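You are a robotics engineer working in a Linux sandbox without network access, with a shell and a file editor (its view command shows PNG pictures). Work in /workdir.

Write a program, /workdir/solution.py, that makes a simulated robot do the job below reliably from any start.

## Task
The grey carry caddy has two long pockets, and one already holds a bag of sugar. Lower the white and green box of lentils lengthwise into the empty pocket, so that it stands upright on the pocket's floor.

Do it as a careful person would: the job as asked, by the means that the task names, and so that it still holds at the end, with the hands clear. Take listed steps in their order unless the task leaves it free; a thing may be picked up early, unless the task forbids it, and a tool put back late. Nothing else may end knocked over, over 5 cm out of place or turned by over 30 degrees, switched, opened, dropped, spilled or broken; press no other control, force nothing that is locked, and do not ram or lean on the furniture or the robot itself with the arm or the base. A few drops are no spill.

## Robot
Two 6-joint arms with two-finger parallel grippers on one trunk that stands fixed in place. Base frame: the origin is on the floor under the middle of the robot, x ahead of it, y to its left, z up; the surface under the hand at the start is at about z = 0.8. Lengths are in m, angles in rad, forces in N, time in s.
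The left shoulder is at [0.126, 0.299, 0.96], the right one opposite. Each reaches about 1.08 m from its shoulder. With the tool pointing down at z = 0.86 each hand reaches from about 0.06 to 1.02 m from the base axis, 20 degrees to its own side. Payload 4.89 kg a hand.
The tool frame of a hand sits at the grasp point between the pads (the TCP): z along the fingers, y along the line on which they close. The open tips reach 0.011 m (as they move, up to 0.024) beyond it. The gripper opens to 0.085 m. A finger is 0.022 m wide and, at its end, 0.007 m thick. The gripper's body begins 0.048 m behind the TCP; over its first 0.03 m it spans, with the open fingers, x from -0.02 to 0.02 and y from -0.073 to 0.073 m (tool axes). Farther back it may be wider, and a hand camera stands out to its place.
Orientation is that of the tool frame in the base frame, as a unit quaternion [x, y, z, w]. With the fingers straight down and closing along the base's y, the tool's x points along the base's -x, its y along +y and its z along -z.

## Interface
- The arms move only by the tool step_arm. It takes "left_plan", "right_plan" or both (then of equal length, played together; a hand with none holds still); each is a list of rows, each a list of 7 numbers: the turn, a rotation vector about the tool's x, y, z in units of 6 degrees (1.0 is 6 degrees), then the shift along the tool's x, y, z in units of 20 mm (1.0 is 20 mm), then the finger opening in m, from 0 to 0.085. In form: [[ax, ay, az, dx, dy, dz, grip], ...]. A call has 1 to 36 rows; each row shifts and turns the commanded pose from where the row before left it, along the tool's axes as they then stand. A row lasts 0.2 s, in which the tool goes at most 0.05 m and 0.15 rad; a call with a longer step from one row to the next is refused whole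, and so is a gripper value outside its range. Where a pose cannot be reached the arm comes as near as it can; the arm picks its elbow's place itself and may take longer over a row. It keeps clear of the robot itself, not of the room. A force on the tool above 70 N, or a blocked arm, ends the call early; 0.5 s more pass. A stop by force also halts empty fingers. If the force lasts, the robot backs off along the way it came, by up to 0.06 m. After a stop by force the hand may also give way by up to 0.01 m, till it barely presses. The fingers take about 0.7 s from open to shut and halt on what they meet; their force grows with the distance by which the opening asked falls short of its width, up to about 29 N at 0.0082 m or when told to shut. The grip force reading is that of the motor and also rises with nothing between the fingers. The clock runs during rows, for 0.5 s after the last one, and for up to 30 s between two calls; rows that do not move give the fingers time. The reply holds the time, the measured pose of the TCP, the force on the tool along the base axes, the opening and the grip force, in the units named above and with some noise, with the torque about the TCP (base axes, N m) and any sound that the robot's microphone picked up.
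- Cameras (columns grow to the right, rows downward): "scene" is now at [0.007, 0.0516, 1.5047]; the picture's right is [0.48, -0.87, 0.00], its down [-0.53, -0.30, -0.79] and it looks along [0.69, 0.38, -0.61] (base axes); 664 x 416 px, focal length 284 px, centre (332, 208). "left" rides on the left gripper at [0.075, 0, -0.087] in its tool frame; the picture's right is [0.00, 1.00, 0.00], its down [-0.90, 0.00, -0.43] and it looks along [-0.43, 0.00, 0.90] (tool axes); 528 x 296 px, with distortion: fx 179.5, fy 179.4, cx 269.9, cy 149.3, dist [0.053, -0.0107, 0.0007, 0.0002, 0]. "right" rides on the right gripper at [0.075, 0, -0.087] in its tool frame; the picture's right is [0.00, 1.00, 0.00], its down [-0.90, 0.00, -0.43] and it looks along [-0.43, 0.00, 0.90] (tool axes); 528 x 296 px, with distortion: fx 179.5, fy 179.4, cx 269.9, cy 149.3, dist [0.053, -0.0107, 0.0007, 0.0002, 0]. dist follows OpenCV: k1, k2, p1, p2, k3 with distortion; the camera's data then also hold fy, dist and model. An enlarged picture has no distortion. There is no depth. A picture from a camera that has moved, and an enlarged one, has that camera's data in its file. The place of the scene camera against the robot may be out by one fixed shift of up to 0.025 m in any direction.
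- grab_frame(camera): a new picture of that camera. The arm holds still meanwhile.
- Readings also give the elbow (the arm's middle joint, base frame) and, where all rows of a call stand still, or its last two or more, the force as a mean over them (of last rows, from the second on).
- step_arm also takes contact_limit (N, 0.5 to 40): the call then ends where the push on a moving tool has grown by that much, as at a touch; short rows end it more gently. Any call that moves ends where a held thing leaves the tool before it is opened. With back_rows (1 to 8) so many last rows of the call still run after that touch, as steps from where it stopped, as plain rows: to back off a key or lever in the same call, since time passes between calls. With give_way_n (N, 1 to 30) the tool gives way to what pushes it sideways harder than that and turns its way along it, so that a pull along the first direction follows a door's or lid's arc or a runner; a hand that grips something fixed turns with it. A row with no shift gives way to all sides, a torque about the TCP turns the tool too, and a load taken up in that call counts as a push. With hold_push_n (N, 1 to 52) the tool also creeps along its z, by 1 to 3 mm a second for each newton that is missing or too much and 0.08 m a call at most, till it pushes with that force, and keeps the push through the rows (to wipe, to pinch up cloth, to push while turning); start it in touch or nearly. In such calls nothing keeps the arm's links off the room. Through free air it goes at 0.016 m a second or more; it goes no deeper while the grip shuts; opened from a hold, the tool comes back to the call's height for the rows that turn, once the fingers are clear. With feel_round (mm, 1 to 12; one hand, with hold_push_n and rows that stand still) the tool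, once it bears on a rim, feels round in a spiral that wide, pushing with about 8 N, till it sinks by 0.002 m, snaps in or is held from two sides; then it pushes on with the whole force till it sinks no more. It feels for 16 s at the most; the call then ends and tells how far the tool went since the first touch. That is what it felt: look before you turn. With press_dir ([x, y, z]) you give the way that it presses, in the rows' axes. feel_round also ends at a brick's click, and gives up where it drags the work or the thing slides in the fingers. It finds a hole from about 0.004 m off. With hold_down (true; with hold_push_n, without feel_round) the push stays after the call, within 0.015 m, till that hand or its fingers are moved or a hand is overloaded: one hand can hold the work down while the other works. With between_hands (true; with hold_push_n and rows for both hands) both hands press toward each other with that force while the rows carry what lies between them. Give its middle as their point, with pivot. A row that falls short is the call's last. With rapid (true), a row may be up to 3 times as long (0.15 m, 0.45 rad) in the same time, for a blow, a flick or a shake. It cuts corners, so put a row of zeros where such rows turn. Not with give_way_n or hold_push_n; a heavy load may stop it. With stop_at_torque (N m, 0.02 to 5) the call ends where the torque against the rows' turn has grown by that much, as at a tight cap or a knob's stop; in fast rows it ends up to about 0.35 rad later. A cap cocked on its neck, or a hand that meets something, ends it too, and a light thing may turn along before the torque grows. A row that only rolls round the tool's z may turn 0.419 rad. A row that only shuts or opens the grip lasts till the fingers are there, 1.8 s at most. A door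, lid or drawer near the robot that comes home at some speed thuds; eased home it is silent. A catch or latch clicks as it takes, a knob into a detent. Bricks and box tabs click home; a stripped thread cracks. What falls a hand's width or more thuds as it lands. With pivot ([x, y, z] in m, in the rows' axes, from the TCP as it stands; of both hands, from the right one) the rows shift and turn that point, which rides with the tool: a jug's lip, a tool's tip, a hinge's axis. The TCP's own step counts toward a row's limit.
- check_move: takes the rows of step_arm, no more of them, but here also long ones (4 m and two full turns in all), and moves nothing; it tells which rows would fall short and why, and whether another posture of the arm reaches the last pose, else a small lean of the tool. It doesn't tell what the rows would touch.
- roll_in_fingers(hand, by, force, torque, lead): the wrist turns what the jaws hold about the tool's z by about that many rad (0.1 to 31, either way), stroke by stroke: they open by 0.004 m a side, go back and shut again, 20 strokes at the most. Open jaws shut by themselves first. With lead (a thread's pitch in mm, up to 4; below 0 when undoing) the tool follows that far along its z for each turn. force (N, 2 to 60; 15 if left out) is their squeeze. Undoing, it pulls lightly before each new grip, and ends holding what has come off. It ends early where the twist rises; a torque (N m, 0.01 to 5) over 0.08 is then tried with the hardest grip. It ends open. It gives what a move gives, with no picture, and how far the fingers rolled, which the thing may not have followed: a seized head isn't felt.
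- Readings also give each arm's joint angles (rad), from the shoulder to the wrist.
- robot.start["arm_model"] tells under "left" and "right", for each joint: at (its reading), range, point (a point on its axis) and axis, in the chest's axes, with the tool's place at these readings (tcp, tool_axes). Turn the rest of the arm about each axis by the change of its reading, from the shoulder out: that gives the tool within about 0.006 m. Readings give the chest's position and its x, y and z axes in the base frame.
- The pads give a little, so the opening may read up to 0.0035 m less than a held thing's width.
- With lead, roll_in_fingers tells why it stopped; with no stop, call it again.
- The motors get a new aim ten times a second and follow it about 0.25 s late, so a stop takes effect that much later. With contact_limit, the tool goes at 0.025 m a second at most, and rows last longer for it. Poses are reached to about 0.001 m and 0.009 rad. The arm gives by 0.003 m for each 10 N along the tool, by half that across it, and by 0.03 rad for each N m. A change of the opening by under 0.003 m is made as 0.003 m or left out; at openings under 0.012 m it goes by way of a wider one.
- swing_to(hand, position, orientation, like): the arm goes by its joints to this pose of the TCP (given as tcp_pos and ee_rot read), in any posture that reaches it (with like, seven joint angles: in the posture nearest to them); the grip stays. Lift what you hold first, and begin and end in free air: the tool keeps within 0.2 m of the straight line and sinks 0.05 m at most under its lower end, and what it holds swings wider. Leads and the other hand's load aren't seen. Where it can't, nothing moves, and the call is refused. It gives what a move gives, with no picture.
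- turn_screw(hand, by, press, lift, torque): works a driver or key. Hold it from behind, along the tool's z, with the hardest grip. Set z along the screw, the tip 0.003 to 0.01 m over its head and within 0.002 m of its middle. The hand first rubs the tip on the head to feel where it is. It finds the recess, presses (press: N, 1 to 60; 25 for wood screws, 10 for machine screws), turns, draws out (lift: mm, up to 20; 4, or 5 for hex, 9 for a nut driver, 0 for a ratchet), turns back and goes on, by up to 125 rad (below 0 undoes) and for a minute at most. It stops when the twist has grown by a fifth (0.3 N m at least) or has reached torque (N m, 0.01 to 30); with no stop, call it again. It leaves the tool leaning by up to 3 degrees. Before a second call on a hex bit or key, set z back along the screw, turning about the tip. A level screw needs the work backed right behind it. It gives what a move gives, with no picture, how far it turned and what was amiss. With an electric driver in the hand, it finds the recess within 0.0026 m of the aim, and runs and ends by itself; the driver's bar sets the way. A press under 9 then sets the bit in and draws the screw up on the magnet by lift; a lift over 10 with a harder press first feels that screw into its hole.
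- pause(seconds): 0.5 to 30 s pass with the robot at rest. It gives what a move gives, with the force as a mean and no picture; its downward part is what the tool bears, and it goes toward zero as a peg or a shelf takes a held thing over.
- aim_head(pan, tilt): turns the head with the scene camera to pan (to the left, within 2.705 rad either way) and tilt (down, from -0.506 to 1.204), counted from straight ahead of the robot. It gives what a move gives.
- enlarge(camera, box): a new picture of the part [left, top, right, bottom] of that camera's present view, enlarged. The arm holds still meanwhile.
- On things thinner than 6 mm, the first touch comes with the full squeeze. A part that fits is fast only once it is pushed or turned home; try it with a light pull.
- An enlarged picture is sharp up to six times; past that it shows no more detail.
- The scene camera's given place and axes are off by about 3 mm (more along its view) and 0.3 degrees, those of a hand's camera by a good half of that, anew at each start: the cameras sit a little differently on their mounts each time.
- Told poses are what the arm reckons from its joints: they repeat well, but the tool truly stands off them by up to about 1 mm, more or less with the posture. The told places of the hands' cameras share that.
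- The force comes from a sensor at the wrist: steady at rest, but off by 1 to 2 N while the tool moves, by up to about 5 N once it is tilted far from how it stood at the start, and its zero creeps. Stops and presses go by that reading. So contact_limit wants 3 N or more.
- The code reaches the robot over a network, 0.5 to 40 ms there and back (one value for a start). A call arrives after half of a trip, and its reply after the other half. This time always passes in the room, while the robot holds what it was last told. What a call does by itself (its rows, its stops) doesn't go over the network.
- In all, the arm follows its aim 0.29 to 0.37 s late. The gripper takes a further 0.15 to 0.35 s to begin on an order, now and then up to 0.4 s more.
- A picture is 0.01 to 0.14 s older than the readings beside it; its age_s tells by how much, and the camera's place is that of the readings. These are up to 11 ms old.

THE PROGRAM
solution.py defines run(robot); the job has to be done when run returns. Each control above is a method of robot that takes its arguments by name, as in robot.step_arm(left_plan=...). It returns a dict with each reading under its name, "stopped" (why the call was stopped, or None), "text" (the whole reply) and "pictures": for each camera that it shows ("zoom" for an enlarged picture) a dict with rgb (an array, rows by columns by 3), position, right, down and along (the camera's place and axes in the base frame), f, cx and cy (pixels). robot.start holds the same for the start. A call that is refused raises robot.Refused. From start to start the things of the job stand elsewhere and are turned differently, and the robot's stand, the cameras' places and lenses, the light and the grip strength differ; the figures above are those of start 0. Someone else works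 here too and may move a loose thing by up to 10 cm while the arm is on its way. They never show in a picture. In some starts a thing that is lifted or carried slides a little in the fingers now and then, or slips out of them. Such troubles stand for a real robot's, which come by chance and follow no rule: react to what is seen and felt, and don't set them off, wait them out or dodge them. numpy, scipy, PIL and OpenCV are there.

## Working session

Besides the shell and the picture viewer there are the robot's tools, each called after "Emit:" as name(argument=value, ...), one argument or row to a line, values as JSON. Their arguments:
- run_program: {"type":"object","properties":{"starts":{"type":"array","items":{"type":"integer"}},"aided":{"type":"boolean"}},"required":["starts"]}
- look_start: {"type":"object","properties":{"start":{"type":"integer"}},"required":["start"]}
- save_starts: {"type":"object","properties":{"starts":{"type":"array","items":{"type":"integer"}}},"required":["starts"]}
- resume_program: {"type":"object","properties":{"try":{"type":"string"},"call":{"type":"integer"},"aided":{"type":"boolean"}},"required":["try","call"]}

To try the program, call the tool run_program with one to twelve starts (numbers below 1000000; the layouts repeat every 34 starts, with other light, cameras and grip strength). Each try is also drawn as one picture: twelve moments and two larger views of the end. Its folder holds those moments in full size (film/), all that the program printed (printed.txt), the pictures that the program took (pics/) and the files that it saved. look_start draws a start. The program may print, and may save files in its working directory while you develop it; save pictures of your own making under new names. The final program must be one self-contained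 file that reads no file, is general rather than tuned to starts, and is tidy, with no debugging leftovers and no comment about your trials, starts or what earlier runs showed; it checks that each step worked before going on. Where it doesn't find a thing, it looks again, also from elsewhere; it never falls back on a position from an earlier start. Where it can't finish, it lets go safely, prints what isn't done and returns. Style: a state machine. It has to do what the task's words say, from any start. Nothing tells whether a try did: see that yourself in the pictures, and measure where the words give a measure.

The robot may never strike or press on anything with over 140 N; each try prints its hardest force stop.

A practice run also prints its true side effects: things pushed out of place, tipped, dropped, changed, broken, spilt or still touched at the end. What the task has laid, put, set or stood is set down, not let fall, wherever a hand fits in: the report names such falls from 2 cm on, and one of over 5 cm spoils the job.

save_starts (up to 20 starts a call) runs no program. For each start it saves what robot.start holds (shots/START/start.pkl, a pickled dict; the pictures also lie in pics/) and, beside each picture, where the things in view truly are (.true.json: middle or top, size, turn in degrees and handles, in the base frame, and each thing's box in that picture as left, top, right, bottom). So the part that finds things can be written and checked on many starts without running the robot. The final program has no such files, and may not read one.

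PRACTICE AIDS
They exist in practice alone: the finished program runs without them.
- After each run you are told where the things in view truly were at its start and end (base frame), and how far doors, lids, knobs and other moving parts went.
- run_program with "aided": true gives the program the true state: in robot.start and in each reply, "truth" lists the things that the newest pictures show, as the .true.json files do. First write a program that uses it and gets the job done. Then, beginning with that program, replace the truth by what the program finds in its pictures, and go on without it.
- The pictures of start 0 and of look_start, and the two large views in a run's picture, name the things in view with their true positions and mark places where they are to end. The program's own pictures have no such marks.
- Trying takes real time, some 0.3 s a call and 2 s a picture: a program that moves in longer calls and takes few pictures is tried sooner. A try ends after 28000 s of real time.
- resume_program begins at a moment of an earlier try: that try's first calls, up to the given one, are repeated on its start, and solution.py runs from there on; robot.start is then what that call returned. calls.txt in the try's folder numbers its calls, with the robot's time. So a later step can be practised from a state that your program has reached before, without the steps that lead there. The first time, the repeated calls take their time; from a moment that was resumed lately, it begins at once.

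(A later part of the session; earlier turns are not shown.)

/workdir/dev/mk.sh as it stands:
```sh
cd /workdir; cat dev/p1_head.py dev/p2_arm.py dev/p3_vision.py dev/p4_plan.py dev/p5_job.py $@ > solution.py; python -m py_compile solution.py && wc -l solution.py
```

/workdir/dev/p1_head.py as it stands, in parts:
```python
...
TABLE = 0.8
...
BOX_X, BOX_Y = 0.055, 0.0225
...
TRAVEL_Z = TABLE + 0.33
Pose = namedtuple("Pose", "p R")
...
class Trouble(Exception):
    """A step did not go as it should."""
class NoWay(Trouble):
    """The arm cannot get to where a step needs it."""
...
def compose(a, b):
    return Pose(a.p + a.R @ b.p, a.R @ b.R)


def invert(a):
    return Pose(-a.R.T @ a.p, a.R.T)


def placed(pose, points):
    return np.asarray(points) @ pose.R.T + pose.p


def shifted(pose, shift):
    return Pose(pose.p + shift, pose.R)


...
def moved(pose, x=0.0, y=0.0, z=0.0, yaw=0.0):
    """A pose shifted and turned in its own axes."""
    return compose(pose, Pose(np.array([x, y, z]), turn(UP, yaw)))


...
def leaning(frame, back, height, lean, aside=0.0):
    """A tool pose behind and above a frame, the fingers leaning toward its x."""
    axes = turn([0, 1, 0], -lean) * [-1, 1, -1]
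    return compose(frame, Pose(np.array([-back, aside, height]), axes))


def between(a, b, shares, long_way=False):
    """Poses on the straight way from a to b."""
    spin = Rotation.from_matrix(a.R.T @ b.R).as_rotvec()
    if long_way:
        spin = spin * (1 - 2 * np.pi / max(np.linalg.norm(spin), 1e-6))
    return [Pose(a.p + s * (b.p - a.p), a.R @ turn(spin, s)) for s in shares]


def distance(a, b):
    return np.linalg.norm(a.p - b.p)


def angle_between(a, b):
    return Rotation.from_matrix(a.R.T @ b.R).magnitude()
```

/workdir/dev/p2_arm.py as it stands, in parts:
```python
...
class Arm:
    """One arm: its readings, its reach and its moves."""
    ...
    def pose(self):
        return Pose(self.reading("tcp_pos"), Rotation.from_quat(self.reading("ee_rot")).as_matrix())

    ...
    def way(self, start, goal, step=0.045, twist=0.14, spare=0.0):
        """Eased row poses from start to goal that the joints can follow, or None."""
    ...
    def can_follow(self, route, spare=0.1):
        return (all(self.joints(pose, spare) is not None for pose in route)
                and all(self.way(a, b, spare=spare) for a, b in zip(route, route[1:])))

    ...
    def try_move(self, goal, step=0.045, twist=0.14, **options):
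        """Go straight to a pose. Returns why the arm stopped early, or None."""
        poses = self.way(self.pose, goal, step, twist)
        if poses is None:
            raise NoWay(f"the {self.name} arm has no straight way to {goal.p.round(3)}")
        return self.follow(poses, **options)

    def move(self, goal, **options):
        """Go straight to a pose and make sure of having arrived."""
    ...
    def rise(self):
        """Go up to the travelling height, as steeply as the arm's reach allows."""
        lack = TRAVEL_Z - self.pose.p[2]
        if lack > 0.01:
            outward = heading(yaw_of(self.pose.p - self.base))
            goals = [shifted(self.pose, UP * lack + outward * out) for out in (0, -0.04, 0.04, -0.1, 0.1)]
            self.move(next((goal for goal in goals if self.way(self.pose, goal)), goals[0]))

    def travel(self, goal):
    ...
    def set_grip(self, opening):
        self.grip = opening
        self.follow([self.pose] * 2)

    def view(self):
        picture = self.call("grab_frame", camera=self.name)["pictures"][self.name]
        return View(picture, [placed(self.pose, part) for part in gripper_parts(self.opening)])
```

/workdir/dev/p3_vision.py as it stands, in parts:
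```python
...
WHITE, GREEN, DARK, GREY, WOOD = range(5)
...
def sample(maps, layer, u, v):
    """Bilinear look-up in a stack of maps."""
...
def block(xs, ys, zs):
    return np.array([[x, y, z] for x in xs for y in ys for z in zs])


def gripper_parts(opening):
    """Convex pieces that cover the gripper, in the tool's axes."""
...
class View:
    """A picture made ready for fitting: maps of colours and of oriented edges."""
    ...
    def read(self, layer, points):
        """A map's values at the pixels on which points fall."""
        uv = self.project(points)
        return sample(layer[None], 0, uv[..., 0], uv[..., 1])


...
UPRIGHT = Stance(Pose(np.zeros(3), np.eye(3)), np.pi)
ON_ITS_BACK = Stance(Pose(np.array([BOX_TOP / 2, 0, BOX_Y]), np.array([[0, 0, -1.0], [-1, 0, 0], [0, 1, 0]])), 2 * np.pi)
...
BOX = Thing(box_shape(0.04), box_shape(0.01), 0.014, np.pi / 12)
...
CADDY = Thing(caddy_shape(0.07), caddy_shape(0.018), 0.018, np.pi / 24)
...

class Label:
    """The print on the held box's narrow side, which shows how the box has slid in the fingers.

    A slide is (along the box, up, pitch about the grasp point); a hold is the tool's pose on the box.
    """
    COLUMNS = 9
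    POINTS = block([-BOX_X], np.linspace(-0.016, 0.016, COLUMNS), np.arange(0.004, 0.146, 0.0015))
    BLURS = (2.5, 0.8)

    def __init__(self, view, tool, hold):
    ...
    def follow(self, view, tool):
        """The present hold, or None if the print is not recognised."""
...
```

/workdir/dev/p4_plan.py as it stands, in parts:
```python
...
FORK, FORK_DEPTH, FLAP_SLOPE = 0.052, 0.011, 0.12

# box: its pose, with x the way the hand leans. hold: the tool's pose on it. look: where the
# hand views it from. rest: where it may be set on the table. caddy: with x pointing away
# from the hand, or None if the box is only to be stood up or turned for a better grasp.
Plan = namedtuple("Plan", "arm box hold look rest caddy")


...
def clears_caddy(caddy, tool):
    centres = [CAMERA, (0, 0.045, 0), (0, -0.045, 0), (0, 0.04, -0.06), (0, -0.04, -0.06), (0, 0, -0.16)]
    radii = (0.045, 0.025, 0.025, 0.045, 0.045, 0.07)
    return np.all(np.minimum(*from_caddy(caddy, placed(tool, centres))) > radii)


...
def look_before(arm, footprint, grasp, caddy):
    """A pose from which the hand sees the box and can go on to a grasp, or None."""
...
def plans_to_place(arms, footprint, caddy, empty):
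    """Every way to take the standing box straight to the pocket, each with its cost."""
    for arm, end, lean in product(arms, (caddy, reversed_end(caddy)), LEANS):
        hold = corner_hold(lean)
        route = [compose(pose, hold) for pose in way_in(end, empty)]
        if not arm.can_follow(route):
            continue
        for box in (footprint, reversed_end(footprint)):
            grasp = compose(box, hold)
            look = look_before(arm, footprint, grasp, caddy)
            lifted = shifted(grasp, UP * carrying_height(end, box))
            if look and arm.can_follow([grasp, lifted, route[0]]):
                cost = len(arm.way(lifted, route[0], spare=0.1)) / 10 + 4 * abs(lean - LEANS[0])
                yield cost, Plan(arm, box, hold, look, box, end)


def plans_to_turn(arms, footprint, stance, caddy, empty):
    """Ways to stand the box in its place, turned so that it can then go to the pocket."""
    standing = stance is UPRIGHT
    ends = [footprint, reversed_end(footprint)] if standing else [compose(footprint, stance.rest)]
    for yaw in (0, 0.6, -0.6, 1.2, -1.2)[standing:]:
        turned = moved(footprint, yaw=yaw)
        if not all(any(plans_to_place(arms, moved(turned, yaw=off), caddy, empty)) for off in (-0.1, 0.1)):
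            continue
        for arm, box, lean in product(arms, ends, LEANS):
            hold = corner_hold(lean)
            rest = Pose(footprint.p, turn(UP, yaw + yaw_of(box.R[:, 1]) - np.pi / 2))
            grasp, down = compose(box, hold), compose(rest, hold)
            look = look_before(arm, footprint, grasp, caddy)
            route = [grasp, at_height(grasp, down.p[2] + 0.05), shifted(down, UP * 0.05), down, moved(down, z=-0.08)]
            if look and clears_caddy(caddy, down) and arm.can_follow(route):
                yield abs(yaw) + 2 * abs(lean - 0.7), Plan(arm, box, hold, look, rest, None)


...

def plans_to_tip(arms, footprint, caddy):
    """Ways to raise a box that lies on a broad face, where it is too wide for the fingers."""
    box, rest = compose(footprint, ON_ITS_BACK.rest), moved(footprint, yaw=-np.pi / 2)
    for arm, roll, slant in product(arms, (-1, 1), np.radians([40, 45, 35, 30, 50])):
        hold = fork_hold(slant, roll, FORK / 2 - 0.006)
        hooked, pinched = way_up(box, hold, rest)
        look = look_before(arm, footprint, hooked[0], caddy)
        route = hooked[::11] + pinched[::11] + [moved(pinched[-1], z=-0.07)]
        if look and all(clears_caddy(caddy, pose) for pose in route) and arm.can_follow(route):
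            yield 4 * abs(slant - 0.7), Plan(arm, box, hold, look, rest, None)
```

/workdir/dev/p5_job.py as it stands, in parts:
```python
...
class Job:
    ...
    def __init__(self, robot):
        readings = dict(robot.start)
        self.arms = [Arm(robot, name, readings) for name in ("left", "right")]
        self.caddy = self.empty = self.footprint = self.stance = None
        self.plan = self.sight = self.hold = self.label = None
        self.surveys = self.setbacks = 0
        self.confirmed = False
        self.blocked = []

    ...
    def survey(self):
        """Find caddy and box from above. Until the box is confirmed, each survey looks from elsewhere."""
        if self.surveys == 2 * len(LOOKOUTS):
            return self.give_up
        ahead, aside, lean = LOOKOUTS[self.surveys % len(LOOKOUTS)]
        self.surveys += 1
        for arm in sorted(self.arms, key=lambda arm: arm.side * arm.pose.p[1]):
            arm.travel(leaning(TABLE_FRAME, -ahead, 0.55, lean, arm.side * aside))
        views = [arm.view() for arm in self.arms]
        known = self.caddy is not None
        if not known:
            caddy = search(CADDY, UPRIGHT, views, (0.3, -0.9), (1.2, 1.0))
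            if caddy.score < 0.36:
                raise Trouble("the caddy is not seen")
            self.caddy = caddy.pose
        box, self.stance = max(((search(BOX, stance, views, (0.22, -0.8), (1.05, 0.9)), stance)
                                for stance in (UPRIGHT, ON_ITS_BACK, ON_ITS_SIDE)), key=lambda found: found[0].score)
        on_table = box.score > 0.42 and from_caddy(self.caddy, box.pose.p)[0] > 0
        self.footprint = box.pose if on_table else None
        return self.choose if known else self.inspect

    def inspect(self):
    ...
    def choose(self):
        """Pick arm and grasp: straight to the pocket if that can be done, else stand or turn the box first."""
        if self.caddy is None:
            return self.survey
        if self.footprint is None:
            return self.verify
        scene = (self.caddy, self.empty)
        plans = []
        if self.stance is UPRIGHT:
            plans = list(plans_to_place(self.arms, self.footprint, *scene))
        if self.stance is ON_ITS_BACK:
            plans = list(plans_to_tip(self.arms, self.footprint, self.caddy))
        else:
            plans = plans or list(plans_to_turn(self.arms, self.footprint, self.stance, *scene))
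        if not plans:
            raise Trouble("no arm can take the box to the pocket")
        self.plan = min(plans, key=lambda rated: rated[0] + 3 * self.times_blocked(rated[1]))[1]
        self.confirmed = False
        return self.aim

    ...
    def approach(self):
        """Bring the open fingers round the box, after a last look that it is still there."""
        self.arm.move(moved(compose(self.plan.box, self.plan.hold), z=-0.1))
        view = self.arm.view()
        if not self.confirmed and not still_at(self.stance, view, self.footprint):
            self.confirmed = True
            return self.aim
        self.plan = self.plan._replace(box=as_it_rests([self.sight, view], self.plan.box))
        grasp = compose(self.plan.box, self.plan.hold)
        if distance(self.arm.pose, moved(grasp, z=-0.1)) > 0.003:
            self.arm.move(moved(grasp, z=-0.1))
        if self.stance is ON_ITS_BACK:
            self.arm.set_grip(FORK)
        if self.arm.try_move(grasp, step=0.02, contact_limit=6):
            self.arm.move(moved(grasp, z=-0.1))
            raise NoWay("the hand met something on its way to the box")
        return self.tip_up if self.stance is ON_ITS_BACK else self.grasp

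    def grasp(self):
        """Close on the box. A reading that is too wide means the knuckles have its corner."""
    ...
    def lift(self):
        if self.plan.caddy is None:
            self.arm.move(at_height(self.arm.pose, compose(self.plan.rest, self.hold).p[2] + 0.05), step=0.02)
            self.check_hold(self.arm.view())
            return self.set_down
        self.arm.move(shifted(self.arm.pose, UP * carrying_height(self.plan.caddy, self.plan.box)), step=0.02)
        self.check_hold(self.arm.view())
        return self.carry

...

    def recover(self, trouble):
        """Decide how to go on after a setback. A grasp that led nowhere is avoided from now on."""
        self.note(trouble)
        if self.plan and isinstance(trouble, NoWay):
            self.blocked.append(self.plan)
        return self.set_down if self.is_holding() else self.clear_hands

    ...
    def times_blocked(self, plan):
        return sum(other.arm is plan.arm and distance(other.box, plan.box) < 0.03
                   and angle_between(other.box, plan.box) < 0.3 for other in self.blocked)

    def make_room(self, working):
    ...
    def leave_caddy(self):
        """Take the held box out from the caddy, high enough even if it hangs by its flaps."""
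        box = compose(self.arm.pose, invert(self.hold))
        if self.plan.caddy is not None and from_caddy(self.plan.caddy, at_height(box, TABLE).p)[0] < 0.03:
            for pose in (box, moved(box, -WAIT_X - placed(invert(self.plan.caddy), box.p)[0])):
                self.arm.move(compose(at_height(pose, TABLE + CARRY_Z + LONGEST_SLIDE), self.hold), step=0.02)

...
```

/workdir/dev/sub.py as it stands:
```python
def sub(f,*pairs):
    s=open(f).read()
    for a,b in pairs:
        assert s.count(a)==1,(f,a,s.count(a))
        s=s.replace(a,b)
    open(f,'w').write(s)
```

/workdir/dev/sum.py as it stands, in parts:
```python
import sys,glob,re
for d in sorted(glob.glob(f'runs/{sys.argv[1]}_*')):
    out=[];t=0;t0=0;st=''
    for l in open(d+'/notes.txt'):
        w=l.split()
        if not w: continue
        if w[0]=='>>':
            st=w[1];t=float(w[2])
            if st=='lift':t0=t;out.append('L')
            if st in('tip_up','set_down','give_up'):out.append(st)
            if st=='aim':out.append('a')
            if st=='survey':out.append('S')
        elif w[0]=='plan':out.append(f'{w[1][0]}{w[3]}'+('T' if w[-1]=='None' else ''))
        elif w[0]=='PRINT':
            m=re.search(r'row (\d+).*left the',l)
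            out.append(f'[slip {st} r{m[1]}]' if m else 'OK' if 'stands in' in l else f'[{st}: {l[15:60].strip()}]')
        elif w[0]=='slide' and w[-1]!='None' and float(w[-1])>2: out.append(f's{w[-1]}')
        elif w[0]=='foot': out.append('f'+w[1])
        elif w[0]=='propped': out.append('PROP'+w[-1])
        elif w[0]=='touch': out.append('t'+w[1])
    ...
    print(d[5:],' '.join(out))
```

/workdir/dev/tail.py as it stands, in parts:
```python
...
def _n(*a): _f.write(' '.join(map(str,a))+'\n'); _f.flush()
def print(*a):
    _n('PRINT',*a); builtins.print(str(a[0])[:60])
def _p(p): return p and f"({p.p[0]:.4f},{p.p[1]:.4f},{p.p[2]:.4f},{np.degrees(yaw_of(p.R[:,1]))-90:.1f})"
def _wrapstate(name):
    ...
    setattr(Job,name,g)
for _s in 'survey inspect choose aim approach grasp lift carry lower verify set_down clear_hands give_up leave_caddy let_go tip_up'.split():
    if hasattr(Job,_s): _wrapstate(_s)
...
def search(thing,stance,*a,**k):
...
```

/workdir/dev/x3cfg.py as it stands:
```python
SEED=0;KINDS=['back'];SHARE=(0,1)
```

View /workdir/pics/a.png

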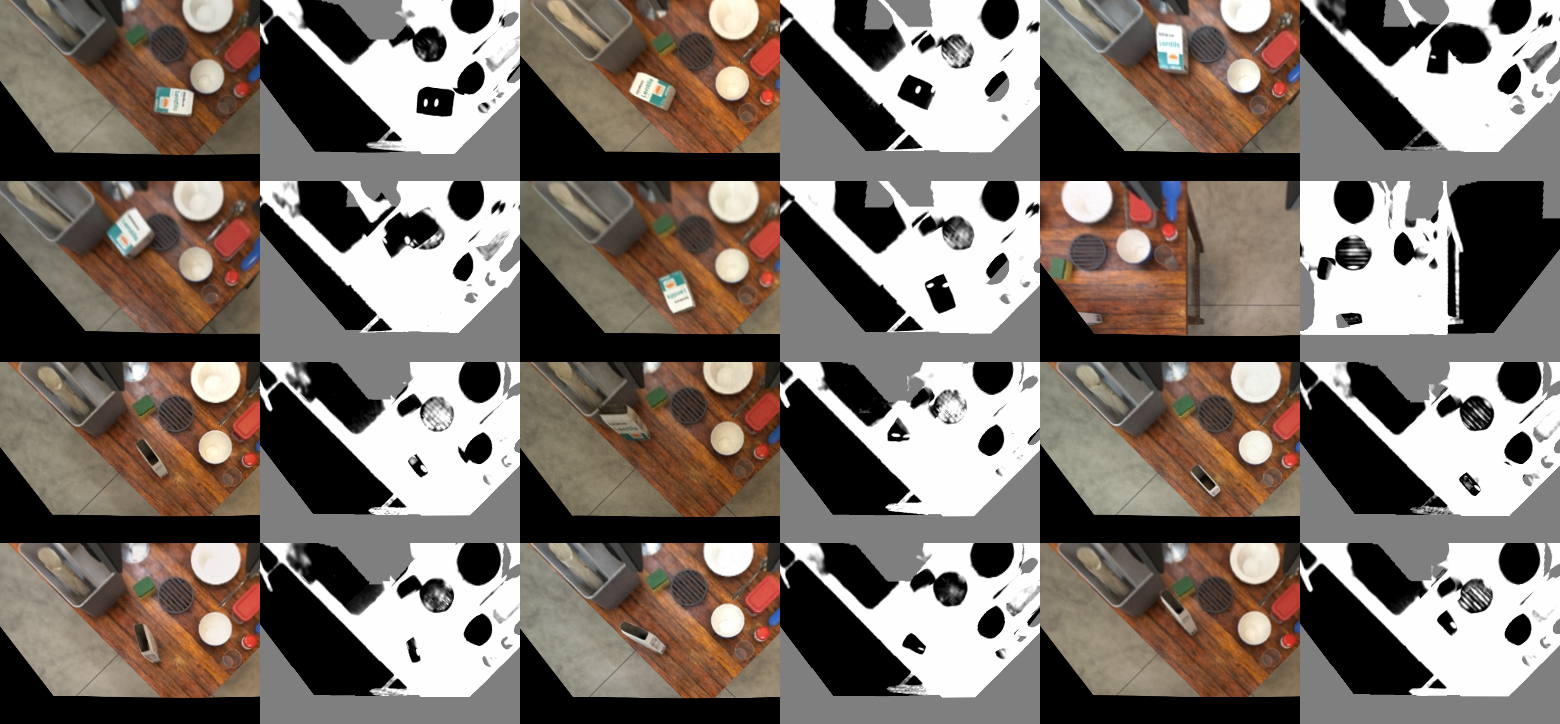

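```bash
cd /workdir && python - <<'E'
import sys; sys.path.insert(0,'dev')
from sub import sub
sub('dev/p2_arm.py',("""            self.move(next((goal for goal in goals if self.way(self.pose, goal)), goals[0]))
""","""            ways = filter(None, (self.way(self.pose, goal) for goal in goals))
            stopped = self.follow(next(ways, between(self.pose, goals[0], np.linspace(0, 1, 12))))
            if stopped or self.pose.p[2] < TRAVEL_Z - 0.03:
                raise Trouble(stopped or f"the {self.name} hand cannot rise")
"""))
sub('dev/p3_vision.py',("""class Label:
""","""class TableMap:
    \"\"\"Where the table's wooden top is bare, and where things stand on it.\"\"\"
    CORNER, CELL, CELLS = np.array([0.0, -1.0, TABLE]), 0.01, (130, 200, 1)

    def __init__(self, views):
        cells = self.CORNER + self.CELL * np.indices(self.CELLS)[..., 0].transpose(1, 2, 0)
        wood = np.any([view.read(view.colours[WOOD], cells) > 0.5 for view in views], axis=0)
        bare = cv2.morphologyEx(wood.astype(np.uint8), cv2.MORPH_OPEN, np.ones((5, 5)))
        top = np.zeros_like(bare)
        if bare.any():
            cv2.fillConvexPoly(top, cv2.convexHull(cv2.findNonZero(bare)), 1)
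        self.layers = np.array([bare, top > bare], float)

    def shares(self, points):
        \"\"\"The shares of the points that lie on bare table and under things.\"\"\"
        row, col, _ = ((points - self.CORNER) / self.CELL).T
        return [sample(self.layers, layer, col, row).mean() for layer in (0, 1)]


class Label:
"""))
sub('dev/p4_plan.py',
("""# box: its pose, with x the way the hand leans. hold: the tool's pose on it. look: where the
# hand views it from. rest: where it may be set on the table. caddy: with x pointing away
# from the hand, or None if the box is only to be stood up or turned for a better grasp.
Plan = namedtuple("Plan", "arm box hold look rest caddy")
""","""# A plan takes the box to the pocket, or only turns, tips or drags it to make that possible.
# box: its pose, with x the way the hand leans. hold: the tool's pose on it. look: where the
# hand views it from. rest: where it may be left on the table. caddy: with x away from the hand.
PLACE, TURN, TIP, DRAG = range(4)
Plan = namedtuple("Plan", "task arm box hold look rest caddy", defaults=[None])
"""),
("Plan(arm, box, hold, look, box, end)","Plan(PLACE, arm, box, hold, look, box, end)"),
("2 * abs(lean - 0.7), Plan(arm, box, hold, look, rest, None)","2 * abs(lean - 0.7), Plan(TURN, arm, box, hold, look, rest)"),
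("""def plans_to_tip(arms, footprint, caddy):
""","""def crowding(table, footprint):
    \"\"\"The cost of the things that stand before the lying box's mouth, where the hand must go.\"\"\"
    room = block(np.arange(-0.32, -0.11, 0.02), np.linspace(-0.1, 0.1, 11), [0])
    return 20 * table.shares(placed(footprint, room))[1]


def plans_to_tip(arms, footprint, caddy, table):
"""),
("""            yield 4 * abs(slant - 0.7), Plan(arm, box, hold, look, rest, None)
""","""            yield 4 * abs(slant - 0.7) + crowding(table, footprint), Plan(TIP, arm, box, hold, look, rest)


def plans_to_drag(arms, footprint, caddy, table):
    \"\"\"Ways to draw a lying box over bare table to the best place for raising it.\"\"\"
    area = block(np.linspace(-0.095, 0.095, 11), np.linspace(-0.065, 0.065, 8), [0])
    goals = []
    for shift in block(np.linspace(-0.3, 0.3, 21), np.linspace(-0.3, 0.3, 21), [0]):
        swept = np.vstack([area + share * shift for share in (0.25, 0.5, 0.75, 1)])
        swept = swept[(np.abs(swept[:, :2]) > (0.11, 0.08)).any(axis=1)]
        if np.linalg.norm(shift) > 0.05 and table.shares(placed(footprint, swept))[0] > 0.98:
            goal = moved(footprint, *shift)
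            goals.append((1.5 + 3 * np.linalg.norm(shift) + crowding(table, goal), goal))
    for cost, goal in sorted(goals, key=lambda rated: rated[0]):
        if all(any(plans_to_tip(arms, moved(goal, yaw=off), caddy, table)) for off in (-0.15, 0.15)):
            break
    else:
        return
    box = compose(footprint, ON_ITS_BACK.rest)
    for arm, yaw in product(arms, np.arange(4) * np.pi / 2):
        start, end = (leaning(moved(place, yaw=yaw), 0, 2 * BOX_Y + 0.025, 0) for place in (footprint, goal))
        look = look_before(arm, footprint, start, caddy)
        if look and clears_caddy(caddy, end) and arm.can_follow([start, end]):
            yield cost, Plan(DRAG, arm, box, compose(invert(box), start), look, goal)
"""))
sub('dev/p5_job.py',
("self.caddy = self.empty = self.footprint = self.stance = None","self.table = self.caddy = self.empty = self.footprint = self.stance = None"),
("""        known = self.caddy is not None
""","""        self.table = TableMap(views)
        known = self.caddy is not None
"""),
("""            plans = list(plans_to_tip(self.arms, self.footprint, self.caddy))
""","""            plans = [rated for planner in (plans_to_tip, plans_to_drag)
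                     for rated in planner(self.arms, self.footprint, self.caddy, self.table)]
"""),
("""        if self.stance is ON_ITS_BACK:
            self.arm.set_grip(FORK)
""","""        if self.plan.task == TIP:
            self.arm.set_grip(FORK)
"""),
("        return self.tip_up if self.stance is ON_ITS_BACK else self.grasp\n","        return {TIP: self.tip_up, DRAG: self.drag}.get(self.plan.task, self.grasp)\n"),
("        if self.plan.caddy is None:\n","        if self.plan.task == TURN:\n"),
("if self.plan.caddy is not None and from_caddy","if self.plan.task == PLACE and from_caddy"),
("""    def recover(self, trouble):
""","""    def drag(self):
        \"\"\"Press the fingertips on the lying box and draw it along the table.\"\"\"
        if not self.arm.try_move(moved(self.arm.pose, z=0.03), step=0.01, contact_limit=4):
            raise Trouble("the fingers did not find the box")
        start = self.arm.pose
        end = shifted(start, self.plan.rest.p - self.footprint.p)
        stopped = self.arm.follow(between(start, end, np.linspace(0, 1, 25)), hold_push_n=12)
        self.arm.try_move(moved(self.arm.pose, z=-0.04), step=0.02)
        if stopped:
            raise NoWay(stopped)
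        return self.clear_hands

    def recover(self, trouble):
"""),
("""        return sum(other.arm is plan.arm and distance(other.box, plan.box) < 0.03
                   and angle_between(other.box, plan.box) < 0.3 for other in self.blocked)
""","""        return sum((other.task, other.arm) == (plan.task, plan.arm) and distance(other.box, plan.box) < 0.03
                   and angle_between(other.box, plan.box) < 0.3 for other in self.blocked)
"""))
sub('dev/tail.py',("let_go tip_up'","let_go tip_up drag'"))
sub('dev/sum.py',("('tip_up',","('drag','tip_up',"))
E
cat > dev/t16.py <<'E'
import sys,pickle,glob,time,re
src=''.join(open(f'dev/{p}').read() for p in ('p1_head.py','p2_arm.py','p3_vision.py','p4_plan.py'))
exec(src)
def V(l): 
    tcp=Pose(*l['tcp']);return View(l['pic'],[placed(tcp,p) for p in gripper_parts(l['opening'])])
st=pickle.load(open('shots/1/start.pkl','rb'))
arms=[Arm(None,n,st) for n in('left','right')]
ims=[]
for r in sys.argv[1:]:
    L=[l for l in pickle.load(open(f'runs/{r}/log.pkl','rb')) if l['tag']=='survey']
    notes=open(f'runs/{r}/notes.txt').read()
    k=2*notes.split('-----')[0].count('>> survey') if '-----' in notes else 0
    vs=[V(l) for l in L[k:k+2]]
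    caddy=search(CADDY,UPRIGHT,vs,(.3,-.9),(1.2,1)).pose;fit=search(BOX,ON_ITS_BACK,vs,(.22,-.8),(1.05,.9));fp=fit.pose
    t=time.time();tm=TableMap(vs)
    a=list(plans_to_tip(arms,fp,caddy,tm));b=list(plans_to_drag(arms,fp,caddy,tm))
    print(r,round(fit.score,2),fp.p.round(2),'tip',min([c for c,_ in a],default=None),'drag',b and (round(b[0][0],2),b[0][1].rest.p.round(2),len(b)),round(time.time()-t,1))
    im=np.dstack([tm.layers[0]*200,tm.layers[0]*200,tm.layers[0]*200+tm.layers[1]*200]).astype(np.uint8)
    im=cv2.resize(im,None,fx=3,fy=3,interpolation=0)
    for p,c in [(fp,(255,0,0))]+([(b[0][1].rest,(0,160,0))] if b else []):
        q=((placed(p,[(-.085,-.055,0),(.085,-.055,0),(.085,.055,0),(-.085,.055,0)])-tm.CORNER)*300)[:,1::-1].astype(np.int32)
        cv2.polylines(im,[q],False,c,2)
    ims.append(im[::-1,::-1][40:340,100:500])
while len(ims)%4: ims.append(ims[0]*0)
cv2.imwrite('pics/a.png',np.vstack([np.hstack(ims[i:i+4]) for i in range(0,len(ims),4)]))
E
python dev/t16.py 019_start20 019_start3 019_start6 019_start12 019_start1 019_start4 019_start0 017_start57
```

```text
019_start20 1.19 [ 0.58 -0.27  0.8 ] tip 4.731577978346024 drag (np.float64(2.04), array([ 0.41, -0.25,  0.8 ]), 5) 0.2
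019_start3 1.24 [ 0.63 -0.08  0.8 ] tip None drag (np.float64(4.94), array([ 0.57, -0.08,  0.8 ]), 7) 0.1
019_start6 0.56 [ 0.81 -0.1   0.8 ] tip None drag (np.float64(4.47), array([ 0.48, -0.22,  0.8 ]), 3) 0.1
019_start12 0.6 [ 0.81 -0.09  0.8 ] tip None drag (np.float64(3.72), array([ 0.51, -0.1 ,  0.8 ]), 3) 0.1
019_start1 1.18 [ 0.53 -0.2   0.8 ] tip None drag (np.float64(2.11), array([ 0.63, -0.36,  0.8 ]), 3) 0.6
019_start4 1.03 [ 0.65 -0.24  0.8 ] tip 5.353532815240616 drag (np.float64(1.96), array([ 0.54, -0.19,  0.8 ]), 4) 0.2
019_start0 1.05 [0.56 0.32 0.8 ] tip 6.520608982035515 drag (np.float64(4.21), array([0.43, 0.21, 0.8 ]), 4) 0.1
017_start57 1.08 [ 0.45 -0.18  0.8 ] tip 0.0074731968090726575 drag (np.float64(1.68), array([ 0.49, -0.14,  0.8 ]), 7) 0.1
```

View /workdir/pics/a.png

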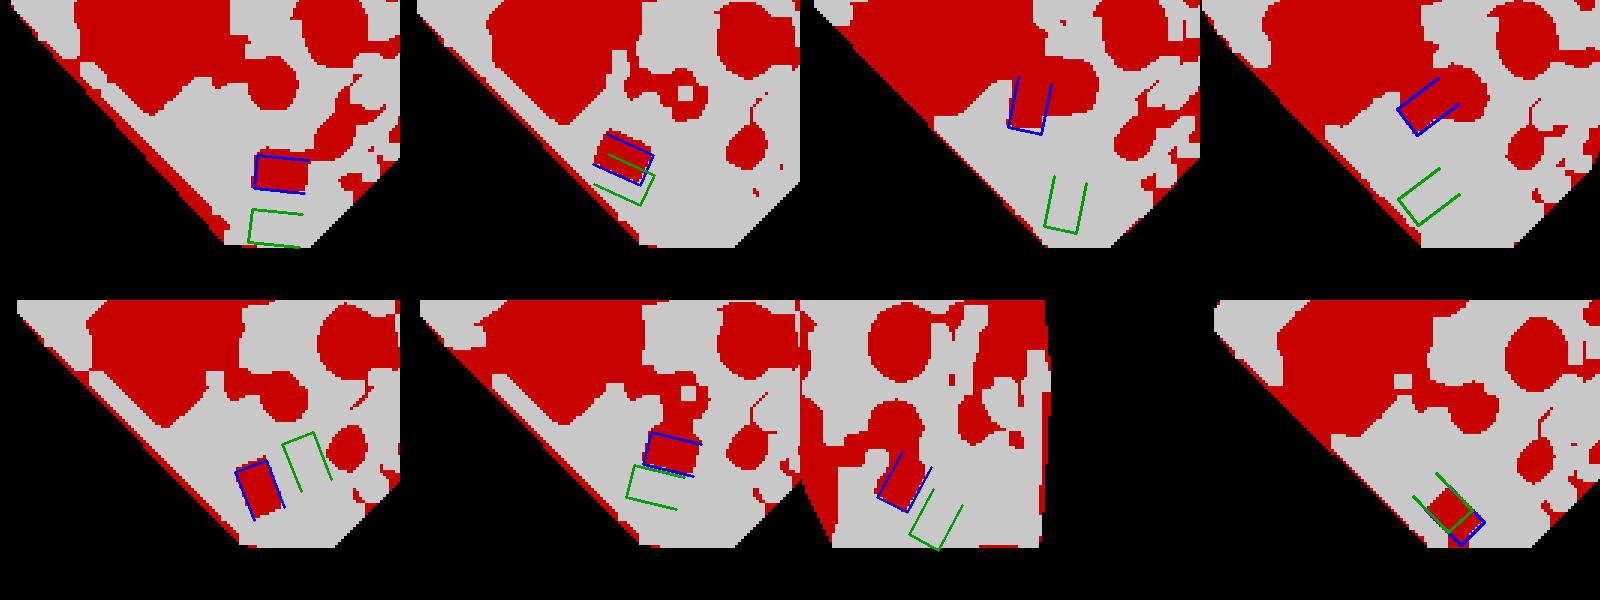

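```bash
cd /workdir && python - <<'E'
import sys; sys.path.insert(0,'dev')
from sub import sub
sub('dev/p3_vision.py',('''"""Where the table's wooden top is bare, and where things stand on it."""''','''"""Where the table's wooden top is bare, and where things other than the box stand on it."""'''),
("""    def __init__(self, views):
        cells""","""    def __init__(self, views, footprint):
        cells"""),
("""        bare = cv2.morphologyEx(wood.astype(np.uint8), cv2.MORPH_OPEN, np.ones((5, 5)))
        top = np.zeros_like(bare)
        if bare.any():
            cv2.fillConvexPoly(top, cv2.convexHull(cv2.findNonZero(bare)), 1)
""","""        under_box = (np.abs(placed(invert(footprint), cells)[..., :2]) < (0.11, 0.08)).all(axis=2)
        bare = cv2.morphologyEx(np.uint8(wood | under_box), cv2.MORPH_OPEN, np.ones((5, 5)))
        top = cv2.fillConvexPoly(np.zeros_like(bare), cv2.convexHull(cv2.findNonZero(bare)), 1)
"""))
sub('dev/p4_plan.py',("""        swept = swept[(np.abs(swept[:, :2]) > (0.11, 0.08)).any(axis=1)]
""",""),
("""            goals.append((1.5 + 3 * np.linalg.norm(shift) + crowding(table, goal), goal))
""","""            cramped = 1 - table.shares(placed(goal, area * (1.6, 2.2, 1)))[0]
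            goals.append((1.5 + 3 * np.linalg.norm(shift) + 10 * cramped + crowding(table, goal), goal))
"""))
sub('dev/p5_job.py',("""        self.table = TableMap(views)
""",""),("""        self.footprint = box.pose if on_table else None
""","""        self.footprint = box.pose if on_table else None
        self.table = TableMap(views, box.pose)
"""))
sub('dev/t16.py',("TableMap(vs)","TableMap(vs,fp)"))
sub('dev/tail.py',("""    _n('PRINT',*a); builtins.print(str(a[0])[:60])""","""    _n('PRINT',*a)
    if not str(a[0]).startswith('Setback'): builtins.print(str(a[0])[:40])"""))
E
python dev/t16.py 019_start20 019_start3 019_start6 019_start12 019_start1 019_start4 019_start0 017_start57;  sh dev/mk.sh dev/tail.py dev/x3cfg.py dev/x3.py
```

```text
019_start20 1.19 [ 0.58 -0.27  0.8 ] tip 4.680979205224947 drag (np.float64(3.11), array([ 0.54, -0.15,  0.8 ]), 5) 0.1
019_start3 1.24 [ 0.63 -0.08  0.8 ] tip None drag (np.float64(2.1), array([ 0.6 , -0.23,  0.8 ]), 7) 0.1
019_start6 0.56 [ 0.81 -0.1   0.8 ] tip None drag (np.float64(5.56), array([ 0.48, -0.22,  0.8 ]), 3) 0.1
019_start12 0.6 [ 0.81 -0.09  0.8 ] tip None drag (np.float64(5.3), array([ 0.51, -0.1 ,  0.8 ]), 3) 0.1
019_start1 1.18 [ 0.53 -0.2   0.8 ] tip None drag (np.float64(2.03), array([ 0.6 , -0.21,  0.8 ]), 7) 0.2
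019_start4 1.03 [ 0.65 -0.24  0.8 ] tip 5.353532815240616 drag (np.float64(2.48), array([ 0.54, -0.19,  0.8 ]), 4) 0.2
019_start0 1.05 [0.56 0.32 0.8 ] tip 6.520608982035515 drag (np.float64(4.4), array([0.44, 0.28, 0.8 ]), 4) 0.1
017_start57 1.08 [ 0.45 -0.18  0.8 ] tip 0.0074731968090726575 drag (np.float64(2.04), array([ 0.51, -0.16,  0.8 ]), 7) 0.1
1271 solution.py
```

Emit:
run_program(
  starts=[1,3,4,6,8,12,0,20],
  aided=true,
)

```text
start 1: the program ran to its end; ended at 305 s after 134 calls; force stops 0; side effects: none; picture: runs/021_start1/film.png
truly, at the start (base frame, m): lentils box middle [0.578, -0.189, 0.885], turned 36.0 degrees; cereal bowl middle [0.644, -0.459, 0.834], turned -135.0 degrees; tumbler middle [0.506, -0.527, 0.846], turned -135.0 degrees; trivet middle [0.831, -0.279, 0.809], turned -135.0 degrees; kitchen timer dial middle [0.594, -0.622, 0.848], turned to 0.0 degrees (shut 0.0, open 355.0); lid middle [0.764, -0.622, 0.859], turned -45.0 degrees; kitchen timer middle [0.594, -0.622, 0.817], turned -135.0 degrees; bag of sugar middle [0.871, 0.19, 0.873], turned -135.0 degrees; food box middle [0.764, -0.622, 0.83], turned -45.0 degrees; sponge middle [0.863, -0.127, 0.816]; cutlery drawer middle [0.715, -0.149, 0.685], slid to 0.0 (shut 0.0, open 0.33); carry caddy middle [0.912, 0.149, 0.905], turned -135.0 degrees; pasta bowl middle [0.976, -0.467, 0.822], turned -135.0 degrees
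truly, at the end (base frame, m): lentils box middle [0.9, 0.033, 0.889], turned -135.0 degrees; sponge middle [0.863, -0.127, 0.816]
truly, parts that move: kitchen timer dial turns from 0 (shut) to 355 (open) degrees: 0 at the start, 0 to 0 on the way, 0 at the end; cutlery drawer slides from 0 (shut) to 330 (open) mm: 0 at the start, 0 to 0 on the way, 0 at the end; small plate knob turns from 0 (shut) to -250 (open) degrees: -0 at the start, -0 to -0 on the way, -0 at the end
The box of lentils stands in the pocket.

start 3: the program ran to its end; ended at 190 s after 88 calls; force stops 0; side effects: none; picture: runs/021_start3/film.png
truly, at the start (base frame, m): lentils box middle [0.485, -0.247, 0.885], turned -138.0 degrees; cereal bowl middle [0.644, -0.459, 0.834], turned -135.0 degrees; tumbler middle [0.506, -0.527, 0.846], turned -135.0 degrees; bag of sugar middle [0.871, 0.19, 0.873], turned -135.0 degrees; kitchen timer dial middle [0.594, -0.622, 0.848], turned to 0.0 degrees (shut 0.0, open 355.0); trivet middle [0.831, -0.279, 0.809], turned -135.0 degrees; carry caddy middle [0.912, 0.149, 0.905], turned -135.0 degrees; kitchen timer middle [0.594, -0.622, 0.817], turned -135.0 degrees; lid middle [0.764, -0.622, 0.859], turned -45.0 degrees
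truly, at the end (base frame, m): lentils box middle [0.902, 0.038, 0.889], turned -134.0 degrees; sponge middle [0.863, -0.127, 0.816]
truly, parts that move: kitchen timer dial turns from 0 (shut) to 355 (open) degrees: 0 at the start, 0 to 0 on the way, 0 at the end; cutlery drawer slides from 0 (shut) to 330 (open) mm: 0 at the start, 0 to 0 on the way, 0 at the end; small plate knob turns from 0 (shut) to -250 (open) degrees: -0 at the start, -0 to -0 on the way, -0 at the end
The box of lentils stands in the pocket.

start 4: the program ran to its end; ended at 250 s after 124 calls; force stops 0; side effects: none; picture: runs/021_start4/film.png
truly, at the start (base frame, m): lentils box middle [0.561, -0.17, 0.885], turned -164.0 degrees; cereal bowl middle [0.643, -0.46, 0.834], turned -135.0 degrees; bag of sugar middle [0.871, 0.19, 0.873], turned -135.0 degrees; tumbler middle [0.506, -0.527, 0.846], turned -135.0 degrees; carry caddy middle [0.912, 0.148, 0.905], turned -135.0 degrees; trivet middle [0.831, -0.279, 0.809], turned -135.0 degrees; kitchen timer dial middle [0.594, -0.622, 0.848], turned to 0.0 degrees (shut 0.0, open 355.0); lid middle [0.764, -0.622, 0.859], turned -45.0 degrees; kitchen timer middle [0.594, -0.622, 0.817], turned -135.0 degrees; food box middle [0.764, -0.622, 0.83], turned -45.0 degrees; pasta bowl middle [0.976, -0.467, 0.822], turned -135.0 degrees; sponge middle [0.863, -0.127, 0.816]
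truly, at the end (base frame, m): lentils box middle [0.899, 0.035, 0.889], turned -136.0 degrees; sponge middle [0.863, -0.127, 0.816]
truly, parts that move: kitchen timer dial turns from 0 (shut) to 355 (open) degrees: 0 at the start, 0 to 0 on the way, 0 at the end; cutlery drawer slides from 0 (shut) to 330 (open) mm: 0 at the start, 0 to 0 on the way, 0 at the end; small plate knob turns from 0 (shut) to -250 (open) degrees: -0 at the start, -0 to -0 on the way, -0 at the end
The box of lentils stands in the pocket.

start 6: the program ran to its end; ended at 190 s after 87 calls; force stops 0; side effects: none; picture: runs/021_start6/film.png
truly, at the start (base frame, m): lentils box middle [0.587, -0.068, 0.885], turned -115.0 degrees; cereal bowl middle [0.679, -0.424, 0.834], turned -135.0 degrees; trivet middle [0.866, -0.244, 0.809], turned -135.0 degrees; sponge middle [0.898, -0.092, 0.816]; tumbler middle [0.541, -0.491, 0.846], turned -135.0 degrees; cutlery drawer middle [0.75, -0.113, 0.685], slid to 0.0 (shut 0.0, open 0.33); bag of sugar middle [0.906, 0.225, 0.873], turned -135.0 degrees; kitchen timer dial middle [0.629, -0.587, 0.848], turned to 0.0 degrees (shut 0.0, open 355.0); lid middle [0.799, -0.587, 0.859], turned -45.0 degrees; kitchen timer middle [0.629, -0.587, 0.817], turned -135.0 degrees; carry caddy middle [0.947, 0.184, 0.905], turned -135.0 degrees; food box middle [0.799, -0.587, 0.83], turned -45.0 degrees
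truly, at the end (base frame, m): lentils box middle [0.934, 0.073, 0.889], turned -135.0 degrees; sponge middle [0.898, -0.092, 0.816]
truly, parts that move: cutlery drawer slides from 0 (shut) to 330 (open) mm: 0 at the start, 0 to 0 on the way, 0 at the end; kitchen timer dial turns from 0 (shut) to 355 (open) degrees: 0 at the start, 0 to 0 on the way, 0 at the end; small plate knob turns from 0 (shut) to -250 (open) degrees: -0 at the start, -0 to -0 on the way, -0 at the end
The box of lentils stands in the pocket.

start 8: the program ran to its end; ended at 104 s after 75 calls; force stops 0; side effects: lentil box tipped; picture: runs/021_start8/film.png
truly, at the start (base frame, m): lentils box middle [0.455, -0.081, 0.885], turned -42.0 degrees; bag of sugar middle [0.835, 0.225, 0.873], turned -135.0 degrees; carry caddy middle [0.877, 0.184, 0.905], turned -135.0 degrees; cereal bowl middle [0.608, -0.424, 0.834], turned -135.0 degrees; trivet middle [0.795, -0.244, 0.809], turned -135.0 degrees; tumbler middle [0.47, -0.491, 0.846], turned -135.0 degrees; sponge middle [0.827, -0.092, 0.816]; cutlery drawer middle [0.679, -0.114, 0.685], slid to 0.0 (shut 0.0, open 0.33)
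truly, at the end (base frame, m): lentils box middle [0.543, -0.184, 0.824], turned 32.0 degrees; cereal bowl middle [0.608, -0.424, 0.834], turned -135.0 degrees; tumbler middle [0.47, -0.491, 0.846], turned -135.0 degrees; trivet middle [0.795, -0.244, 0.809], turned -135.0 degrees; kitchen timer dial middle [0.559, -0.587, 0.848], turned to 0.0 degrees (shut 0.0, open 355.0); cutlery drawer middle [0.679, -0.114, 0.685], slid to 0.0 (shut 0.0, open 0.33)
truly, parts that move: cutlery drawer slides from 0 (shut) to 330 (open) mm: 0 at the start, 0 to 0 on the way, 0 at the end; kitchen timer dial turns from 0 (shut) to 355 (open) degrees: 0 at the start, 0 to 0 on the way, 0 at the end
Not done: the box of lentils is not stan
Could not clear up: the left hand cannot

start 12: the program ran to its end; ended at 216 s after 110 calls; force stops 0; side effects: none; picture: runs/021_start12/film.png
truly, at the start (base frame, m): lentils box middle [0.711, 0.048, 0.885], turned -1.0 degrees; bag of sugar middle [0.871, 0.261, 0.873], turned -135.0 degrees; carry caddy middle [0.912, 0.219, 0.905], turned -135.0 degrees; cereal bowl middle [0.644, -0.389, 0.834], turned -135.0 degrees; trivet middle [0.831, -0.208, 0.809], turned -135.0 degrees; sponge middle [0.863, -0.056, 0.816]; cutlery drawer middle [0.715, -0.078, 0.685], slid to 0.0 (shut 0.0, open 0.33); tumbler middle [0.506, -0.456, 0.846], turned -135.0 degrees
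truly, at the end (base frame, m): lentils box middle [0.563, -0.084, 0.885], turned 24.0 degrees; cereal bowl middle [0.644, -0.389, 0.834], turned -135.0 degrees; tumbler middle [0.506, -0.456, 0.846], turned -135.0 degrees; trivet middle [0.831, -0.209, 0.809], turned -135.0 degrees
truly, parts that move: cutlery drawer slides from 0 (shut) to 330 (open) mm: 0 at the start, 0 to 0 on the way, 0 at the end; small plate knob turns from 0 (shut) to -250 (open) degrees: -0 at the start, -0 to -0 on the way, -0 at the end; kitchen timer dial turns from 0 (shut) to 355 (open) degrees: 0 at the start, 0 to 0 on the way, 0 at the end
Not done: the box of lentils is not stan
Could not clear up: the left hand cannot

start 0: the program ran to its end; ended at 179 s after 86 calls; force stops 0; side effects: none; picture: runs/021_start0/film.png
truly, at the start (base frame, m): lentils box middle [0.404, 0.346, 0.885], turned 99.0 degrees; bag of sugar middle [0.432, 0.7, 0.873], turned -90.0 degrees; carry caddy middle [0.49, 0.7, 0.905], turned -90.0 degrees; sponge middle [0.65, 0.47, 0.816]; cutlery drawer middle [0.561, 0.35, 0.685], slid to 0.0 (shut 0.0, open 0.33); trivet middle [0.735, 0.34, 0.809], turned -90.0 degrees; steel pan lid middle [0.76, 0.668, 0.817], turned -90.0 degrees; tumbler middle [0.68, -0.065, 0.846], turned -90.0 degrees
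truly, at the end (base frame, m): lentils box middle [0.564, 0.613, 0.889], turned 90.0 degrees; sponge middle [0.65, 0.47, 0.816]
truly, parts that move: cutlery drawer slides from 0 (shut) to 330 (open) mm: 0 at the start, 0 to 0 on the way, 0 at the end; kitchen timer dial turns from 0 (shut) to 355 (open) degrees: 0 at the start, 0 to 0 on the way, 0 at the end; small plate knob turns from 0 (shut) to -250 (open) degrees: -0 at the start, -0 to -0 on the way, -0 at the end
The box of lentils stands in the pocket.

start 20: the program crashed; ended at 61 s after 30 calls; force stops 0; side effects: lentil box tipped; picture: runs/021_start20/film.png
truly, at the start (base frame, m): lentils box middle [0.593, -0.189, 0.885], turned 14.0 degrees; cereal bowl middle [0.679, -0.424, 0.834], turned -135.0 degrees; tumbler middle [0.541, -0.491, 0.846], turned -135.0 degrees; trivet middle [0.866, -0.244, 0.809], turned -135.0 degrees; bag of sugar middle [0.906, 0.225, 0.873], turned -135.0 degrees; kitchen timer dial middle [0.629, -0.587, 0.848], turned to 0.0 degrees (shut 0.0, open 355.0); kitchen timer middle [0.629, -0.587, 0.817], turned -135.0 degrees; sponge middle [0.898, -0.092, 0.816]; cutlery drawer middle [0.75, -0.113, 0.685], slid to 0.0 (shut 0.0, open 0.33); lid middle [0.799, -0.587, 0.859], turned -45.0 degrees; carry caddy middle [0.947, 0.184, 0.905], turned -135.0 degrees; food box middle [0.799, -0.587, 0.83], turned -45.0 degrees
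truly, at the end (base frame, m): lentils box middle [0.881, -0.105, 0.856], turned 85.0 degrees; caddy top [0.989, 0.143, 0.804], turned -135.0 degrees; sponge middle [0.899, -0.094, 0.821]
truly, parts that move: kitchen timer dial turns from 0 (shut) to 355 (open) degrees: 0 at the start, 0 to 0 on the way, 0 at the end; cutlery drawer slides from 0 (shut) to 330 (open) mm: 0 at the start, 0 to 0 on the way, 0 at the end; small plate knob turns from 0 (shut) to -250 (open) degrees: -0 at the start, -0 to -0 on the way, -0 at the end
Traceback (most recent call last):
  File "solution.py", line 1271, in run
    _job_run(R())
    ~~~~~~~~^^^^^
  File "solution.py", line 1228, in run
    try: _run(robot)
         ~~~~^^^^^^^
  File "solution.py", line 1170, in run
    state = state()
  File "solution.py", line 1193, in g
    if name=='choose': _n('   plan',self.arm.name,'lean',round(np.degrees(np.arccos(-self.plan.hold.R[2,2]))),_p(self.plan.box),'rest',_p(self.plan.rest),'caddy',_p(self.plan.caddy))
                                    ^^^^^^^^
  File "solution.py", line 842, in arm
    return self.plan.arm
           ^^^^^^^^^^^^^
AttributeError: 'NoneType' object has no attribute 'arm'
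```

```bash
cd /workdir && python dev/sum.py 021 | sed 's/.*----\]//' | cut -c1-330
```

```text
 S l90T a PROP5 drag S l40T a tip_up S l50 a L c0.4 t0.5 v0.47 OK
 S l90T a PROP1 drag S l90T a PROP1 drag S l90T a PROP2 drag S l90T a PROP2 drag S r50T a tip_up S r50 a L c0.37 t-0.5 v0.41 OK
 S r90T a r90T a r90T a r90T a r90T a r90T a a PROP15 drag S r40T a tip_up S l50 a a [aim: the left hand cannot rise.] [clear_hands: the left hand cannot rise.] [clear_hands: the left hand cannot rise.] [clear_hands: the left hand cannot rise.] [clear_hands: the left hand cannot rise.] [clear_hands: the left hand cannot rise.] [
 S
 S l90T a PROP1 drag S l40T a tip_up S r50 a L c0.41 t0.0 v0.43 OK
 S r90T a PROP4 drag S r40T a tip_up S r45 a L [lift: the box has slid out of its grasp.] set_down t46.0 r45 a r45 a L [slip lift r10] S r45 a L c0.39 t-0.3 v0.35 OK
 S l90T a drag S r40T a tip_up S r50 a L c0.41 t-0.1 v0.31 OK
 S [survey: the left hand cannot rise.] [clear_hands: the left hand cannot rise.] [clear_hands: the left hand cannot rise.] [clear_hands: the left hand cannot rise.] [clear_hands: the left hand cannot rise.] [clear_hands: the left hand cannot rise.] [clear_hands: the left hand cannot rise.] [clear_hands: the left hand cannot ris
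```

```bash
cd /workdir && grep -B12 -m1 "cannot rise" runs/021_start12/notes.txt | cut -c1-190; echo; grep -B7 -m1 "cannot rise" runs/021_start8/notes.txt | cut -c1-190; sed -n '/-----/,/tip_up/p' runs/021_start3/notes.txt | grep -E "plan|fit box B|stopped|propp"| cut -c1-130; tail -3 runs/021_start8/calls.txt; ls runs/021_start8/film | head -20
```

```text
   fit box U (0.5638,-0.0860,0.8000,23.9) 0.82
   fit box B (1.0436,-0.4200,0.8000,60.0) 0.25
   fit box S (0.9530,-0.3968,0.8000,55.7) 0.16
>> choose 182.9 right op 0.0852
   plan left lean 50 (0.5638,-0.0860,0.8000,23.9) rest (0.5638,-0.0860,0.8000,23.9) caddy (0.9119,0.2200,0.8000,45.1)
>> aim 182.9 left op 0.0852
   truth [0.563, -0.084, 0.885] 24.0 0 [0.8, 0.97] op 0.0852 F [-0.5  0.2  2.6] [ 0.4973 -0.1152  1.139 ]
   fit box U (0.5644,-0.0799,0.8000,25.8) 0.42
>> approach 192.3 left op 0.0852
   truth [0.563, -0.084, 0.885] 24.0 0 [0.8, 0.97] op 0.0852 F [-0.5  0.2  6.2] [ 0.4599 -0.1295  1.0041]
   fit box U (0.4365,-0.1910,0.8000,77.8) 0.01
>> aim 194.5 left op 0.0852
PRINT Setback: the left hand cannot rise.

   fit box U (0.4601,-0.0811,0.8000,-220.4) 0.57
>> approach 23.0 left op 0.0851
   truth [0.455, -0.081, 0.885] -42.0 0 [0.8, 0.97] op 0.0851 F [-0.3  0.6 -0.1] [ 0.3729 -0.0068  1.0026]
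   fit box U (0.4596,-0.0841,0.8000,-222.3) 0.64
>> grasp 30.6 left op 0.0851
   truth [0.456, -0.08, 0.885] -41.0 0 [0.8, 0.97] op 0.0472 F [-0.2 -0.1  0.2] [ 0.4305 -0.0569  0.9393]
SETUP back 0.08
PRINT Setback: the left hand cannot rise.
   fit box B (0.6357,-0.0811,0.8000,-114.9) 1.24
   plan left lean 90 (0.5999,-0.1582,0.8225,-90.0) rest (0.5997,-0.2298,0.8000,-114.9) caddy None
   fit box B (0.6344,-0.0829,0.8000,-114.5) 0.57
   fit box B (0.6341,-0.0817,0.8000,-114.5) 0.44
   propped [0. 2. 7.] 1
   stopped stopped in row 4 (left hand): the force on the tool changed by as much as was asked; the commanded pose now lies on the
   stopped stopped in row 3 (left hand): the held thing left the tool; the commanded pose is now the measured one
   fit box B (0.6002,-0.2247,0.8000,-115.4) 1.22
   plan left lean 40 (0.5638,-0.3016,0.8225,-90.0) rest (0.6002,-0.2247,0.8000,-205.4) caddy None
   fit box B (0.5987,-0.2255,0.8000,-114.9) 0.62
   fit box B (0.5989,-0.2227,0.8000,-114.9) 0.64
73 102.0 s step_arm
74 103.1 s step_arm
75 104.2 s step_arm
00_0s.png
01_16s.png
02_23s.png
03_39s.png
04_45s.png
05_56s.png
06_61s.png
07_72s.png
08_78s.png
09_89s.png
10_94s.png
11_104s.png
```

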